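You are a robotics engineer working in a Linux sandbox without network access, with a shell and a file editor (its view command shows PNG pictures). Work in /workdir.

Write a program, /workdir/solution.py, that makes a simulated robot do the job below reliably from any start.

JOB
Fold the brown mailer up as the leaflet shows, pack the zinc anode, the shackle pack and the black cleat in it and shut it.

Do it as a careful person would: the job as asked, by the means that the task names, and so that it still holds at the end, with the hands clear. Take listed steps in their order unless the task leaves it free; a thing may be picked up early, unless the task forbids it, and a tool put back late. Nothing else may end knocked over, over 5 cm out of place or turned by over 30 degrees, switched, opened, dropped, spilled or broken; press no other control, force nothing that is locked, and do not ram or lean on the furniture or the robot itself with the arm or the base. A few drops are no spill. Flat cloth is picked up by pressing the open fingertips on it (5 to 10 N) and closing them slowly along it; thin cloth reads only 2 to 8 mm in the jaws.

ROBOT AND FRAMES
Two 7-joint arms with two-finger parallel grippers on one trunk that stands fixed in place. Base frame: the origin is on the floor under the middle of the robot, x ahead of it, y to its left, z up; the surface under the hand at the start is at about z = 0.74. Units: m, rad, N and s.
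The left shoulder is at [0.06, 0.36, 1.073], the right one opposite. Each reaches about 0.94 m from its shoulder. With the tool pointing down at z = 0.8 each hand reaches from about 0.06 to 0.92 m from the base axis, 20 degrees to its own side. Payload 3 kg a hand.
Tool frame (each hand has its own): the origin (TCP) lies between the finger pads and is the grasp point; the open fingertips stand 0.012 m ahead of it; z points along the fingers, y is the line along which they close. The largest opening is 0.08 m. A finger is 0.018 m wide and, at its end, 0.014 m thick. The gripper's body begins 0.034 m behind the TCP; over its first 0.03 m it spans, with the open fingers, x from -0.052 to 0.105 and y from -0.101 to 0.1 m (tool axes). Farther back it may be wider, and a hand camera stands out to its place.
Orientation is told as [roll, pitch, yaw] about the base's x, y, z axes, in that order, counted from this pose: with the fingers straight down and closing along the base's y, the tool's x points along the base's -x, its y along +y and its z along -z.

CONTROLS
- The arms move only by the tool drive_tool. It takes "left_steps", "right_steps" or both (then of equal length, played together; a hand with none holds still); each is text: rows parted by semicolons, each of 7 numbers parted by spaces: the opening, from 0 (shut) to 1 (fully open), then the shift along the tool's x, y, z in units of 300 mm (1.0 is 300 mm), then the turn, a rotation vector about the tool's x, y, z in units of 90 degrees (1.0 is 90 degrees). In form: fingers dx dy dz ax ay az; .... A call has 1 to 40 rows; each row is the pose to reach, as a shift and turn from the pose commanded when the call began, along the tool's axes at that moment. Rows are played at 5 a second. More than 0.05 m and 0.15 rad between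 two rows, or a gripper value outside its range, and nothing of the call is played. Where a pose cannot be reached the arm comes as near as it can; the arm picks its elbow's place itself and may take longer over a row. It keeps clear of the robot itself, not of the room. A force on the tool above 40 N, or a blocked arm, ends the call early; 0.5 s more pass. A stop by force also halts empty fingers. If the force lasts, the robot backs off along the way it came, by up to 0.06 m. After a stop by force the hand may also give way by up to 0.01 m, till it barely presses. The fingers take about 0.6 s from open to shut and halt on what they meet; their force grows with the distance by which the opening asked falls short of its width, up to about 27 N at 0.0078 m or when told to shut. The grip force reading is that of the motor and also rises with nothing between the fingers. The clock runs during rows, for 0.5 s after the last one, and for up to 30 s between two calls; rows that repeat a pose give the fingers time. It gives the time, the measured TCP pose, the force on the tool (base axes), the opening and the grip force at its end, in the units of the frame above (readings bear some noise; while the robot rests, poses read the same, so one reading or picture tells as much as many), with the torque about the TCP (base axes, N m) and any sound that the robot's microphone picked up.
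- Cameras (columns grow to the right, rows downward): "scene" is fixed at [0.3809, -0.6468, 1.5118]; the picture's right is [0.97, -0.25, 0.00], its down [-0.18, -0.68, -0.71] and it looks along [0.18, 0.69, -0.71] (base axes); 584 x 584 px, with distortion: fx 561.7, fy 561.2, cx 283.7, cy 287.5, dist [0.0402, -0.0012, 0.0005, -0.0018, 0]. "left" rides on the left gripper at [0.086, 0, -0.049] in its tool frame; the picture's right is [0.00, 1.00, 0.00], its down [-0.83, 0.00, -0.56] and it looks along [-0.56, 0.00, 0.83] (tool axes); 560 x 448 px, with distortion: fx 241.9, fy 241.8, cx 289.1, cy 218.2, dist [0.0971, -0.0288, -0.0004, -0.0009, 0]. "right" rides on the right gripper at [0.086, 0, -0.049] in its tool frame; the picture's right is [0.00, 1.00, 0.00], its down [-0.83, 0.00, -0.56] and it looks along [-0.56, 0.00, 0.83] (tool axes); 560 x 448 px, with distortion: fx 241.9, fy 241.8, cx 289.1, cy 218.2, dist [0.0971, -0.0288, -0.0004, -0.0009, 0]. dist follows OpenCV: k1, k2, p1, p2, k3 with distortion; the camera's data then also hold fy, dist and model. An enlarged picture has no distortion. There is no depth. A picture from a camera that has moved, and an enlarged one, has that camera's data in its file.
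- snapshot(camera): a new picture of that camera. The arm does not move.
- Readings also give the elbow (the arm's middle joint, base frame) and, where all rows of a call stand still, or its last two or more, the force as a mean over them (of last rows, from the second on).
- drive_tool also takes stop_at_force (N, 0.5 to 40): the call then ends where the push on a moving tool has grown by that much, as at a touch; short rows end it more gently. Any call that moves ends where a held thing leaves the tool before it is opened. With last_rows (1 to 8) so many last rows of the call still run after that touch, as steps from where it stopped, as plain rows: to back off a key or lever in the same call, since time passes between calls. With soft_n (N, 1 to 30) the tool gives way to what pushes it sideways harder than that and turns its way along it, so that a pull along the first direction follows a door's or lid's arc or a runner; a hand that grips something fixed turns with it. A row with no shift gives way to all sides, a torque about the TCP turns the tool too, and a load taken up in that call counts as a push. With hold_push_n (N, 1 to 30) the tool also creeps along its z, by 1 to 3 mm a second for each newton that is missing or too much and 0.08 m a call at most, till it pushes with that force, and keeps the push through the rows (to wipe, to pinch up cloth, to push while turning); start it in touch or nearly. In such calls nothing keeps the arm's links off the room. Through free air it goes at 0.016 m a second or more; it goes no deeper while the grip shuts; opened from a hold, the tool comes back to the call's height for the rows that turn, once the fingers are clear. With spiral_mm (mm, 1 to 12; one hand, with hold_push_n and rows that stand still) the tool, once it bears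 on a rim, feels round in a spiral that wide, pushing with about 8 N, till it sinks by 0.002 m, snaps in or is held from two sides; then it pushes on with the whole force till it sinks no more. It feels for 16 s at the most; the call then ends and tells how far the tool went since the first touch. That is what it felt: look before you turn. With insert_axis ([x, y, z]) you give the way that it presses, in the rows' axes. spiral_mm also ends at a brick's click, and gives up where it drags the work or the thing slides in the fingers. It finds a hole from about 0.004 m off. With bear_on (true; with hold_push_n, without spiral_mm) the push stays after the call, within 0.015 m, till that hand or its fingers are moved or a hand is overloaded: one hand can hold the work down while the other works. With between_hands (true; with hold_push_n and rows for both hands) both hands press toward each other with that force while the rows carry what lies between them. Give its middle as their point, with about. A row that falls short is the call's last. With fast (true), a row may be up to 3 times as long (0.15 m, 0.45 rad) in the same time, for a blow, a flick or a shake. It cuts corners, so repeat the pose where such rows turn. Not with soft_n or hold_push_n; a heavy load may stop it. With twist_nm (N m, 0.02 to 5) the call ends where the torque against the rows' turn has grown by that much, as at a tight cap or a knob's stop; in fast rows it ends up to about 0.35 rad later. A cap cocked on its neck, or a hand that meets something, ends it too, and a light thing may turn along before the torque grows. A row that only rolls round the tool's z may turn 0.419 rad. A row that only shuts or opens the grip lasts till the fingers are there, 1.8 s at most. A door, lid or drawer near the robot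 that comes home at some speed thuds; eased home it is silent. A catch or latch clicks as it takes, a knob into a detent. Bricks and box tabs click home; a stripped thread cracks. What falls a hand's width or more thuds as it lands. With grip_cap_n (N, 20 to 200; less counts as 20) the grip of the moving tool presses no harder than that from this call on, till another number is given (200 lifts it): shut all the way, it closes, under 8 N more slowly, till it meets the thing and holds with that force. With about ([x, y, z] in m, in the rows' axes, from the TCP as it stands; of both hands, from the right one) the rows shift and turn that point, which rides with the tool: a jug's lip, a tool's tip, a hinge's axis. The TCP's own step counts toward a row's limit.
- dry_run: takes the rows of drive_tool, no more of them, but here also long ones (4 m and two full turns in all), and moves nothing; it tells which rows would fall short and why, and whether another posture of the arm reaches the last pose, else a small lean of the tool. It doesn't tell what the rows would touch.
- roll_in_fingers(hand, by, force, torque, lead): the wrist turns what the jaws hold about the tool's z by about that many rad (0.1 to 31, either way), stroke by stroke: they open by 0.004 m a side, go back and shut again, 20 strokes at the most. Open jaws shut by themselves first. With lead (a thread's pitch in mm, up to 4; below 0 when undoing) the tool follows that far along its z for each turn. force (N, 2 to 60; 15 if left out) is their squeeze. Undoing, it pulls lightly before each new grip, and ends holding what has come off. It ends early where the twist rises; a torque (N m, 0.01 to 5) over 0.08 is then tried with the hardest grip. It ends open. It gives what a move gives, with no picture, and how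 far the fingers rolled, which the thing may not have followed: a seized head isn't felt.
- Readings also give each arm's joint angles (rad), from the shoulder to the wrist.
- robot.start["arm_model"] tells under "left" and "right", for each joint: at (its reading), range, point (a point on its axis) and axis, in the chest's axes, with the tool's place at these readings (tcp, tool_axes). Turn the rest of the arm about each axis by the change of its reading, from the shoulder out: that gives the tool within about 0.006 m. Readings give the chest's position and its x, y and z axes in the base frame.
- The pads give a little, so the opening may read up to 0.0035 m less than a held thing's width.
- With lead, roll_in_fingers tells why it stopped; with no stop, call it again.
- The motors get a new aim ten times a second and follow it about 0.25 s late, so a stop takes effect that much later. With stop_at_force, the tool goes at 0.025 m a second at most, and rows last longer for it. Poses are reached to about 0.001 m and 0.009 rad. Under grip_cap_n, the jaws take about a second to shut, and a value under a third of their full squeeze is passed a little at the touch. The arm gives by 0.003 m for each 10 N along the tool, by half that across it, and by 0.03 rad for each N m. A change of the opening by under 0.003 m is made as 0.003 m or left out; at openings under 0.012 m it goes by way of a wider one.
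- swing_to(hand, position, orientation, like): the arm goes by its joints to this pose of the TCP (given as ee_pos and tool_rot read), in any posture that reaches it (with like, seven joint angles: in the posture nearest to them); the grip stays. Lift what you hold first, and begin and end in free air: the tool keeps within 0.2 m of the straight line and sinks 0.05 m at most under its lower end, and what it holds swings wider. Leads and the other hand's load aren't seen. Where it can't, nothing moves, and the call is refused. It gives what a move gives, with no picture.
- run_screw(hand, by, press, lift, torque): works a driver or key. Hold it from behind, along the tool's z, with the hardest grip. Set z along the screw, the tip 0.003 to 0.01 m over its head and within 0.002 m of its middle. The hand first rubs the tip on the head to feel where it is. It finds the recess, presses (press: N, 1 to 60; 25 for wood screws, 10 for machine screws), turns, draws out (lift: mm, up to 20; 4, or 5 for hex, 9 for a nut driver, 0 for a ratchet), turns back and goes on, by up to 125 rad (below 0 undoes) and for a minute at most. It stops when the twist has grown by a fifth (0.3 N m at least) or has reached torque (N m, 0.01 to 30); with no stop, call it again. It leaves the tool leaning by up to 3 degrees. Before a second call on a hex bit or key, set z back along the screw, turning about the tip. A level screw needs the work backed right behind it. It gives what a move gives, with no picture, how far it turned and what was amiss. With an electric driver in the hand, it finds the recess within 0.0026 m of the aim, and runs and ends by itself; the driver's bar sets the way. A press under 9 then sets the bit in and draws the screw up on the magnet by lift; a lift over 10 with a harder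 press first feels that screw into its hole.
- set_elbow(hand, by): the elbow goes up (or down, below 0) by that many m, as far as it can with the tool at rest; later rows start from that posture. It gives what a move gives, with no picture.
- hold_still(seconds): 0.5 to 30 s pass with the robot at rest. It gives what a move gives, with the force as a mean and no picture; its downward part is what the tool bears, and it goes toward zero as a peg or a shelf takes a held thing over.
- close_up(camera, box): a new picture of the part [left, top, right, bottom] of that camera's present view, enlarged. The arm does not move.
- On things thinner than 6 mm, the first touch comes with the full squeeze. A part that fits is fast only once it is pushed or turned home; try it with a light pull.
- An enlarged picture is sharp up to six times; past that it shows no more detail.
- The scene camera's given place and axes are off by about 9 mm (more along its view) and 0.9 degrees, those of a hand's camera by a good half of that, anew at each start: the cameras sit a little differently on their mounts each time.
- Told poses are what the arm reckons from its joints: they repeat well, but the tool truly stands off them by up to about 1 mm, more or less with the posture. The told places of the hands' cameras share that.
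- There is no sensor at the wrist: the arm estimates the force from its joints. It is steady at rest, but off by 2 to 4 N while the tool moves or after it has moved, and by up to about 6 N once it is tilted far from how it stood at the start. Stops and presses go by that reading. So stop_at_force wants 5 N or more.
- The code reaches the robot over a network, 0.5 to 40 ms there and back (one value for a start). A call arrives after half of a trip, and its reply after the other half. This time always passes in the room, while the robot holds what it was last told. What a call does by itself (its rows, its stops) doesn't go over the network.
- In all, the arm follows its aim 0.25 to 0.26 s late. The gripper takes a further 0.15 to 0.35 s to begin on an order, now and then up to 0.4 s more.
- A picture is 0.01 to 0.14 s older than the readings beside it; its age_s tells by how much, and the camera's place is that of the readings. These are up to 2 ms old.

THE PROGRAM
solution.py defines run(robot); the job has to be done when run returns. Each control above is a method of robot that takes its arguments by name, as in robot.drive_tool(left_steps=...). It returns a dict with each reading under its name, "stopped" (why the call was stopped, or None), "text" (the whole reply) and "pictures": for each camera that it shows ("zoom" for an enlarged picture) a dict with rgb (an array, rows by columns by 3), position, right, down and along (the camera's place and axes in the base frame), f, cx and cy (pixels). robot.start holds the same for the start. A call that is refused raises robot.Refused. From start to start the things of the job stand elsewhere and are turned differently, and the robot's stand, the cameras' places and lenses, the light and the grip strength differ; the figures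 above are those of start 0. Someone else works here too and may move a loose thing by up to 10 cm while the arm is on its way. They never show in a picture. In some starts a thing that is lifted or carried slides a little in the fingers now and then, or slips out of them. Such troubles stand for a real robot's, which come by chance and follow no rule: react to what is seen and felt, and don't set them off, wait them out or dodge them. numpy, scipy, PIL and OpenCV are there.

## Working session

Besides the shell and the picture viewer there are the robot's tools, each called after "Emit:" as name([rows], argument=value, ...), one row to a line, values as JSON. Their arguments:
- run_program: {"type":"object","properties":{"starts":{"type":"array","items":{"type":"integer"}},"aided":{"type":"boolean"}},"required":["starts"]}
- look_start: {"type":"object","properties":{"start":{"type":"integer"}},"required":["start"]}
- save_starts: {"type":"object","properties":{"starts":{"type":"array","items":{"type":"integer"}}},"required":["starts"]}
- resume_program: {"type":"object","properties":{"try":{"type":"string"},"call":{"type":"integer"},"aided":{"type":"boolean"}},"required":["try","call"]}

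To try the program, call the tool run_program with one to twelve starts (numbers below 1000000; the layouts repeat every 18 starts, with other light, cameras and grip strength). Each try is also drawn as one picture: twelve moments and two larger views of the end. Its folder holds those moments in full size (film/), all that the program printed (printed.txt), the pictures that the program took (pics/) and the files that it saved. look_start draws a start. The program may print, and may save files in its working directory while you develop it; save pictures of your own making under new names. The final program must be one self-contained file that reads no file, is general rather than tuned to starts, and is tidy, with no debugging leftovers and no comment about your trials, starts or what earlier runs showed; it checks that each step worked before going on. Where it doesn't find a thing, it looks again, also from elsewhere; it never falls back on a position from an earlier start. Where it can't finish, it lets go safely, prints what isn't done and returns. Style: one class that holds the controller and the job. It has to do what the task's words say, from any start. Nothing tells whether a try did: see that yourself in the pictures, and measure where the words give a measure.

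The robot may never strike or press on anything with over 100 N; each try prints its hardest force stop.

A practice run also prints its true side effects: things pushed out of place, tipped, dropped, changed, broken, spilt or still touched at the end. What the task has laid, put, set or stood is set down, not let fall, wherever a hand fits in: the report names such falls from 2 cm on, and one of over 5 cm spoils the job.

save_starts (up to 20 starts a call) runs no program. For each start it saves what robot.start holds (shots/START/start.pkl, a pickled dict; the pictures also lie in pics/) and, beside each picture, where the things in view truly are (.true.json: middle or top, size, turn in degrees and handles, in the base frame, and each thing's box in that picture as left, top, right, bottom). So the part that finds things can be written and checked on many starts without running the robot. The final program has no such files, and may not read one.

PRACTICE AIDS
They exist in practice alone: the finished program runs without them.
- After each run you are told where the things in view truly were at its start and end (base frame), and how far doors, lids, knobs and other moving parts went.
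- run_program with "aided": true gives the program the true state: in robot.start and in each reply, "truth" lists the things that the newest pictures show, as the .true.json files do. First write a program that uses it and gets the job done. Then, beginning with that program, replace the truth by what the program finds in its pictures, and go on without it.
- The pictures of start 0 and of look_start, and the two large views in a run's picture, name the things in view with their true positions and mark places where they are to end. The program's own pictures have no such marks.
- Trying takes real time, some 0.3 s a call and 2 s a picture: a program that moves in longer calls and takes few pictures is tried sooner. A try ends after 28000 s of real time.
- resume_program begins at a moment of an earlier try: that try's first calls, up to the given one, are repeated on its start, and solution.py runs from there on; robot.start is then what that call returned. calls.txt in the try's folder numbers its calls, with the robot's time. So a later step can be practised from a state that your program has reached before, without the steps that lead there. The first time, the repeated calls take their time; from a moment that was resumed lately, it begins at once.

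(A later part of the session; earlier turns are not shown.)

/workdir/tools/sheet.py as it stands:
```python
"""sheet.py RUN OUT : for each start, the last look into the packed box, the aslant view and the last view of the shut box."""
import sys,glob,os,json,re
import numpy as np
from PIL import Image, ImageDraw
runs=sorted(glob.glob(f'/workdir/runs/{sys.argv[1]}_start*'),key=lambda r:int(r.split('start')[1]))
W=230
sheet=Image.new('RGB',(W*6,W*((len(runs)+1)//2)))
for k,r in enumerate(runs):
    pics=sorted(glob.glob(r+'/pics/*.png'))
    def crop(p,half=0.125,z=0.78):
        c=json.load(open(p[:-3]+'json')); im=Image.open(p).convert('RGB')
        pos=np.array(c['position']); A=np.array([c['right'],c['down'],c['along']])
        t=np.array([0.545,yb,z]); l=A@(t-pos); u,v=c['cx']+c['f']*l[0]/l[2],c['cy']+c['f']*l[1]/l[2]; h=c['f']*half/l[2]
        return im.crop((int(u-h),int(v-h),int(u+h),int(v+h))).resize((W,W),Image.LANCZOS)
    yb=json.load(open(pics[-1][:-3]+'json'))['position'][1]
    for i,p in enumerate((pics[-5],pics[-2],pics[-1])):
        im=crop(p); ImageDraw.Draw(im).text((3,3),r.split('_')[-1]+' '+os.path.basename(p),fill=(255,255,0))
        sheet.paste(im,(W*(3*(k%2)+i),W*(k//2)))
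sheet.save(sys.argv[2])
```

```bash
cd /workdir; python3 tools/sheet.py 066 view/sheet066.png; cmp solution.py runs/066_start94/solution.py && echo same; for r in runs/066_start*; do echo "$r pics $(ls $r/pics/*.png | wc -l)"; done; python3 - <<'E'
import glob,re,collections
for r in sorted(glob.glob('/workdir/runs/06[56]_start*')):
    L=[l.split() for l in open(r+'/calls.txt')]
    c=collections.Counter(l[3] for l in L)
    extra=[' '.join(l) for l in L if len(l)>4]
    print(r[-11:],dict(c),extra[:3])
E
```

```text
same
runs/066_start72 pics 43
runs/066_start73 pics 42
runs/066_start74 pics 45
runs/066_start76 pics 43
runs/066_start77 pics 44
runs/066_start78 pics 41
runs/066_start92 pics 41
runs/066_start93 pics 43
runs/066_start94 pics 46
runs/066_start95 pics 49
runs/066_start96 pics 41
runs/066_start97 pics 39
065_start80 {'drive_tool': 323, 'swing_to': 32, 'snapshot': 37, 'hold_still': 12} []
065_start81 {'drive_tool': 329, 'swing_to': 34, 'snapshot': 41, 'hold_still': 12} []
065_start82 {'drive_tool': 331, 'swing_to': 33, 'snapshot': 43, 'hold_still': 12} []
065_start83 {'drive_tool': 340, 'swing_to': 33, 'snapshot': 44, 'hold_still': 12} []
065_start84 {'drive_tool': 327, 'swing_to': 33, 'snapshot': 41, 'hold_still': 12} []
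065_start85 {'drive_tool': 334, 'swing_to': 33, 'snapshot': 39, 'hold_still': 12} []
065_start86 {'drive_tool': 324, 'swing_to': 32, 'snapshot': 42, 'hold_still': 12} []
065_start87 {'drive_tool': 308, 'swing_to': 30, 'snapshot': 36, 'hold_still': 12} []
065_start88 {'drive_tool': 336, 'swing_to': 34, 'snapshot': 41, 'hold_still': 12} []
065_start89 {'drive_tool': 352, 'swing_to': 35, 'snapshot': 45, 'hold_still': 12} []
065_start90 {'drive_tool': 327, 'swing_to': 32, 'snapshot': 40, 'hold_still': 12} []
065_start91 {'drive_tool': 346, 'swing_to': 34, 'snapshot': 41, 'hold_still': 12} []
066_start72 {'drive_tool': 321, 'swing_to': 32, 'snapshot': 40, 'hold_still': 12} []
066_start73 {'drive_tool': 327, 'swing_to': 33, 'snapshot': 39, 'hold_still': 12} []
066_start74 {'drive_tool': 325, 'swing_to': 32, 'snapshot': 42, 'hold_still': 12} []
066_start76 {'drive_tool': 320, 'swing_to': 32, 'snapshot': 40, 'hold_still': 12} []
066_start77 {'drive_tool': 330, 'swing_to': 34, 'snapshot': 41, 'hold_still': 12} []
066_start78 {'drive_tool': 309, 'swing_to': 31, 'snapshot': 38, 'hold_still': 12} []
066_start92 {'drive_tool': 313, 'swing_to': 31, 'snapshot': 38, 'hold_still': 12} []
066_start93 {'drive_tool': 333, 'swing_to': 32, 'snapshot': 40, 'hold_still': 12} []
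066_start94 {'drive_tool': 343, 'swing_to': 33, 'snapshot': 43, 'hold_still': 13} []
066_start95 {'drive_tool': 360, 'swing_to': 36, 'snapshot': 46, 'hold_still': 12} []
066_start96 {'drive_tool': 318, 'swing_to': 31, 'snapshot': 38, 'hold_still': 12} []
066_start97 {'drive_tool': 312, 'swing_to': 30, 'snapshot': 36, 'hold_still': 12} []
```

View /workdir/view/sheet066.png

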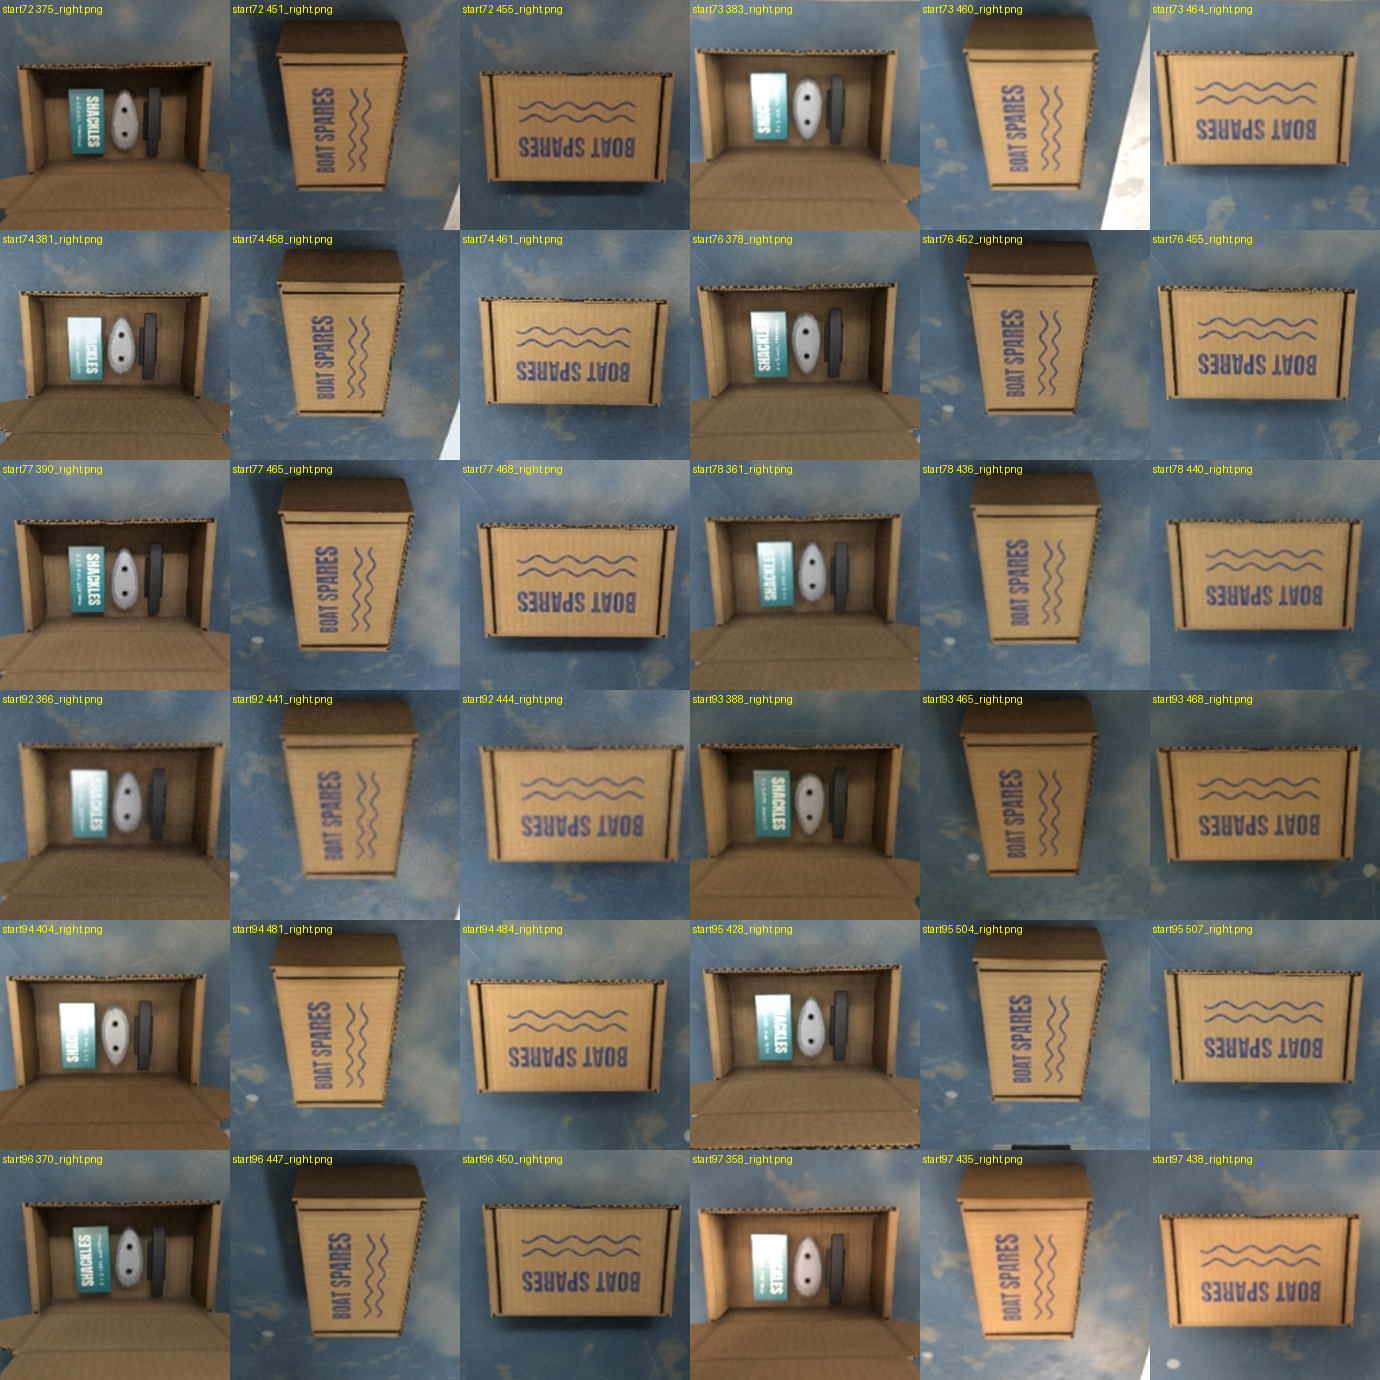

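```bash
cd /workdir; python3 - <<'E'
for r in ('066_start94','066_start76'):
    L=[l.split() for l in open(f'/workdir/runs/{r}/calls.txt')]
    print(r,[(int(l[0]),float(l[1]),round(float(l[1])-float(p[1]),1)) for p,l in zip(L,L[1:]) if l[3]=='hold_still'])
    print(' snaps',[(int(l[0]),round(float(l[1]))) for l in L if l[3]=='snapshot'])
E
ls runs/066_start94/pics/*.png | xargs -n1 basename | tr '\n' ' '; tail -30 solution.py; grep -nE "open\(|import |truth|#" solution.py | cut -c1-140
```

```text
066_start94 [(46, 76.1, 1.3), (106, 197.9, 14.5), (148, 306.7, 12.5), (186, 399.9, 4.5), (192, 420.3, 4.6), (213, 464.4, 4.6), (219, 485.1, 4.5), (242, 530.6, 2.5), (366, 762.1, 4.5), (384, 798.9, 4.6), (408, 841.5, 2.6), (418, 867.9, 3.5), (423, 878.8, 6.5)]
 snaps [(4, 6), (6, 10), (8, 13), (12, 20), (14, 24), (16, 27), (20, 39), (24, 49), (27, 51), (38, 67), (41, 70), (52, 85), (56, 90), (59, 92), (70, 109), (73, 112), (83, 126), (94, 156), (113, 213), (124, 243), (134, 265), (155, 326), (165, 353), (175, 373), (196, 426), (202, 437), (223, 491), (229, 502), (268, 584), (301, 648), (305, 656), (308, 658), (319, 678), (323, 684), (326, 687), (337, 707), (341, 712), (344, 715), (355, 734), (373, 775), (391, 812), (428, 887), (431, 893)]
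066_start76 [(87, 173.0, 14.5), (130, 285.9, 12.5), (168, 379.9, 4.5), (174, 400.3, 4.5), (195, 446.2, 4.5), (201, 466.4, 4.5), (224, 511.1, 2.5), (340, 731.3, 4.5), (358, 767.9, 4.6), (380, 807.1, 2.5), (390, 835.4, 3.6), (395, 845.8, 6.5)]
 snaps [(4, 6), (6, 10), (8, 13), (12, 20), (14, 23), (16, 26), (20, 38), (24, 47), (27, 50), (38, 64), (41, 67), (52, 83), (55, 86), (65, 101), (76, 131), (94, 189), (105, 219), (115, 242), (137, 304), (147, 332), (157, 353), (178, 406), (184, 419), (205, 472), (211, 484), (247, 559), (275, 618), (279, 625), (282, 628), (293, 647), (297, 654), (300, 656), (311, 676), (315, 682), (318, 684), (329, 705), (347, 744), (365, 781), (400, 853), (403, 859)]
000_left.png 000_right.png 000_scene.png 005_right.png 007_right.png 010_right.png 015_left.png 018_left.png 020_left.png 026_right.png 032_left.png 035_left.png 049_right.png 052_right.png 065_right.png 070_right.png 074_right.png 087_left.png 090_left.png 102_right.png 116_right.png 140_right.png 153_right.png 165_right.png 189_right.png 201_right.png 212_right.png 235_right.png 241_right.png 264_left.png 271_right.png 313_right.png 348_right.png 352_left.png 355_left.png 366_right.png 371_right.png 374_right.png 385_right.png 389_left.png 392_left.png 404_right.png 423_right.png 442_right.png 481_right.png 484_right.png                 self.release()
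                if not tries_left:
                    raise

    def work(self):
        steps = [("find the mailer and the items", self.survey),
                 ("raise the front wall", self.front_wall),
                 ("raise the back wall", self.back_wall),
                 ("turn in the right ears", self.ears, RIGHT),
                 ("turn in the left ears", self.ears, LEFT),
                 ("lock the left side", self.left_side),
                 ("lock the right side", self.right_side),
                 *[(f"pack the {name}", self.pack, name) for name in ITEMS],
                 ("fold the lid's right wing", self.wing, RIGHT),
                 ("fold the lid's left wing", self.wing, LEFT),
                 ("shut the lid", self.lid)]
        for index, (_, step, *arguments) in enumerate(steps):
            self.clicks = 0
            try:
                if self.places and self.shape is not RIM:
                    self.persist(self.clear_way)
                self.persist(step, *arguments)
            except Failure as failure:
                print(f"Stopped, because {failure}. Not done: {'; '.join(title for title, *_ in steps[index:])}.")
                return
        print("The mailer is folded, packed and shut.")


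def run(robot):
    MailerJob(robot).work()
7:import itertools
8:import re
9:from collections import namedtuple
10:from contextlib import suppress
12:import cv2
13:import numpy as np
14:from scipy.optimize import least_squares
15:from scipy.spatial.transform import Rotation
19:BENCH = 0.74  # height of the bench
20:WORK = 0.54  # how far ahead of the robot the standing mailer is worked on
21:STAND = 0.21  # how far ahead the blank has to stay to clear the robot's stand
22:CARD = 0.0028  # thickness of the card
23:CARD_COLOUR = (5.23, 5.06, 4.77)  # its log red, green and blue in white light
24:BROWN = (1, 0, -1)  # weights of log red, green and blue that tell the card from the mat
26:# The hand, in the tool's frame: its axes when it points down, its tip, a finger's corners and the body's outermost points.
33:# The outermost corners (u, v) of the flat blank.
37:# Each item's length and width, its width in the jaws, and its place (u) in the mailer.
55:# What a thing looks like from above: its outline, the outline's height, the weights of log red, green and blue that make
56:# it stand out by about 1, the range of its log blue less log red, how far inside and outside to sample, and its holes.
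173:        self.clicks = 0  # how many were heard in the present step
174:        self.held = None  # the hand and the item in it
176:        self.mount = {side: np.zeros(6) for side in NAME}  # how each hand's camera is turned and shifted on its mount
177:        self.cast = {side: np.zeros(3) for side in NAME}  # what each of them adds to log red, green and blue
178:        self.detours = itertools.cycle((0, 0.05, 0.1))  # each search of the bench looks from other places
179:        self.edge = None  # x of the bench's near edge
180:        self.mat = None  # y of the mat's right and left edges
181:        self.lane = None  # y at which the mailer is worked on
182:        self.leaflet = None  # the place of the leaflet's foot
183:        self.places = {}  # the items' places
184:        self.cleared = set()  # the items that are out of the way
186:        self.centre, self.yaw = None, None  # the mailer's place
187:        self.shape = BLANK  # what of the mailer can be relied on to find it by
189:        self.seen = None, None  # the time and the picture of the last look at it
190:        self.contents = None  # how its floor looked last
192:    # Motion
342:    # The mailer's frame
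358:    # Seeing
534:    # Sliding and turning the mailer
632:    # Front and back wall: one hand holds the blank down, the other gets under the wall where it overhangs the bench
674:    # Ears: one hand holds the front wall while the other works
717:    # Sides
804:    # The items
967:    # The lid
1050:    # The steps: each one finds the mailer first and ends with a check
1137:    # The job
```

```bash
cd /workdir; sed -n '36,62p' runs/066_start94/calls.txt | tr '\n' ';'; python3 - <<'E'
from PIL import Image, ImageDraw
names=['049_right','052_right','065_right','070_right','074_right','087_left']
S=Image.new('RGB',(3*420,2*336))
for i,n in enumerate(names):
    im=Image.open(f'/workdir/runs/066_start94/pics/{n}.png').convert('RGB').resize((420,336)); ImageDraw.Draw(im).text((4,4),n,fill=(255,255,0)); S.paste(im,(420*(i%3),336*(i//3)))
S.save('/workdir/view/s94.png')
E
```

```text
36 65.2 s swing_to;37 67.1 s drive_tool;38 67.1 s snapshot;39 68.3 s drive_tool;40 69.6 s drive_tool;41 69.6 s snapshot;42 70.3 s drive_tool;43 71.7 s drive_tool;44 73.5 s drive_tool;45 74.8 s drive_tool;46 76.1 s hold_still;47 77.2 s drive_tool;48 78.4 s drive_tool;49 79.7 s drive_tool;50 81.8 s drive_tool;51 84.5 s drive_tool;52 84.6 s snapshot;53 87.0 s drive_tool;54 88.1 s swing_to;55 89.8 s drive_tool;56 89.8 s snapshot;57 91.0 s drive_tool;58 92.3 s drive_tool;59 92.3 s snapshot;60 93.2 s drive_tool;61 94.5 s drive_tool;62 96.2 s drive_tool;
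```

View /workdir/view/s94.png

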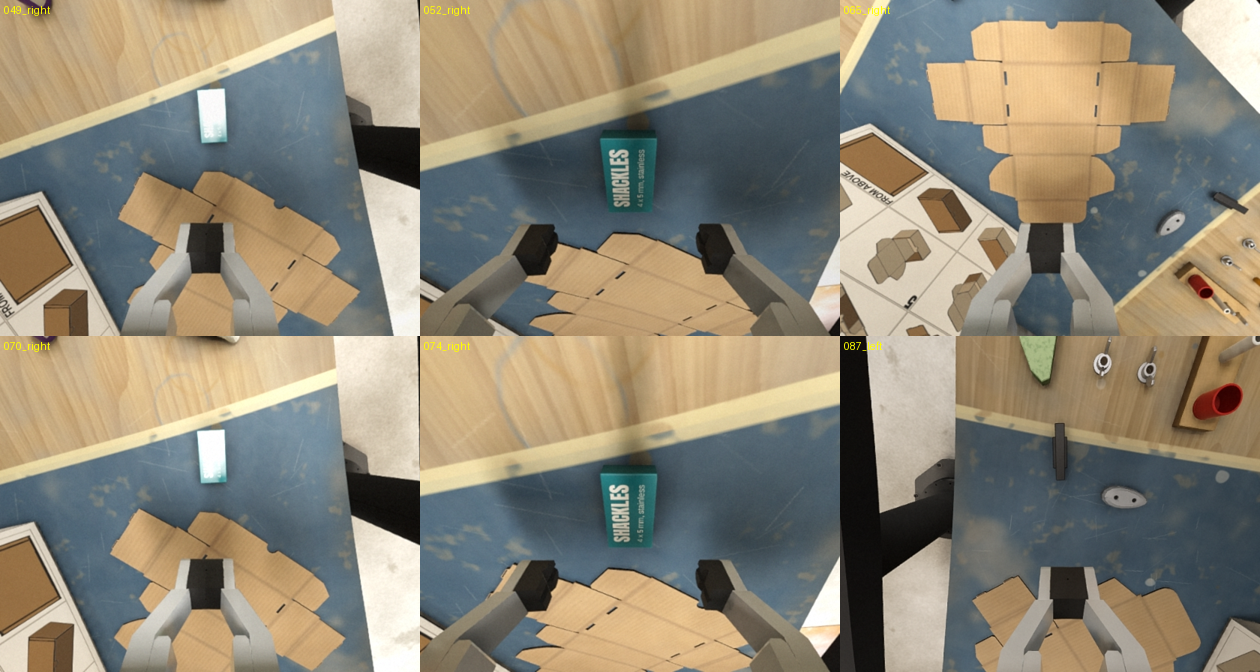

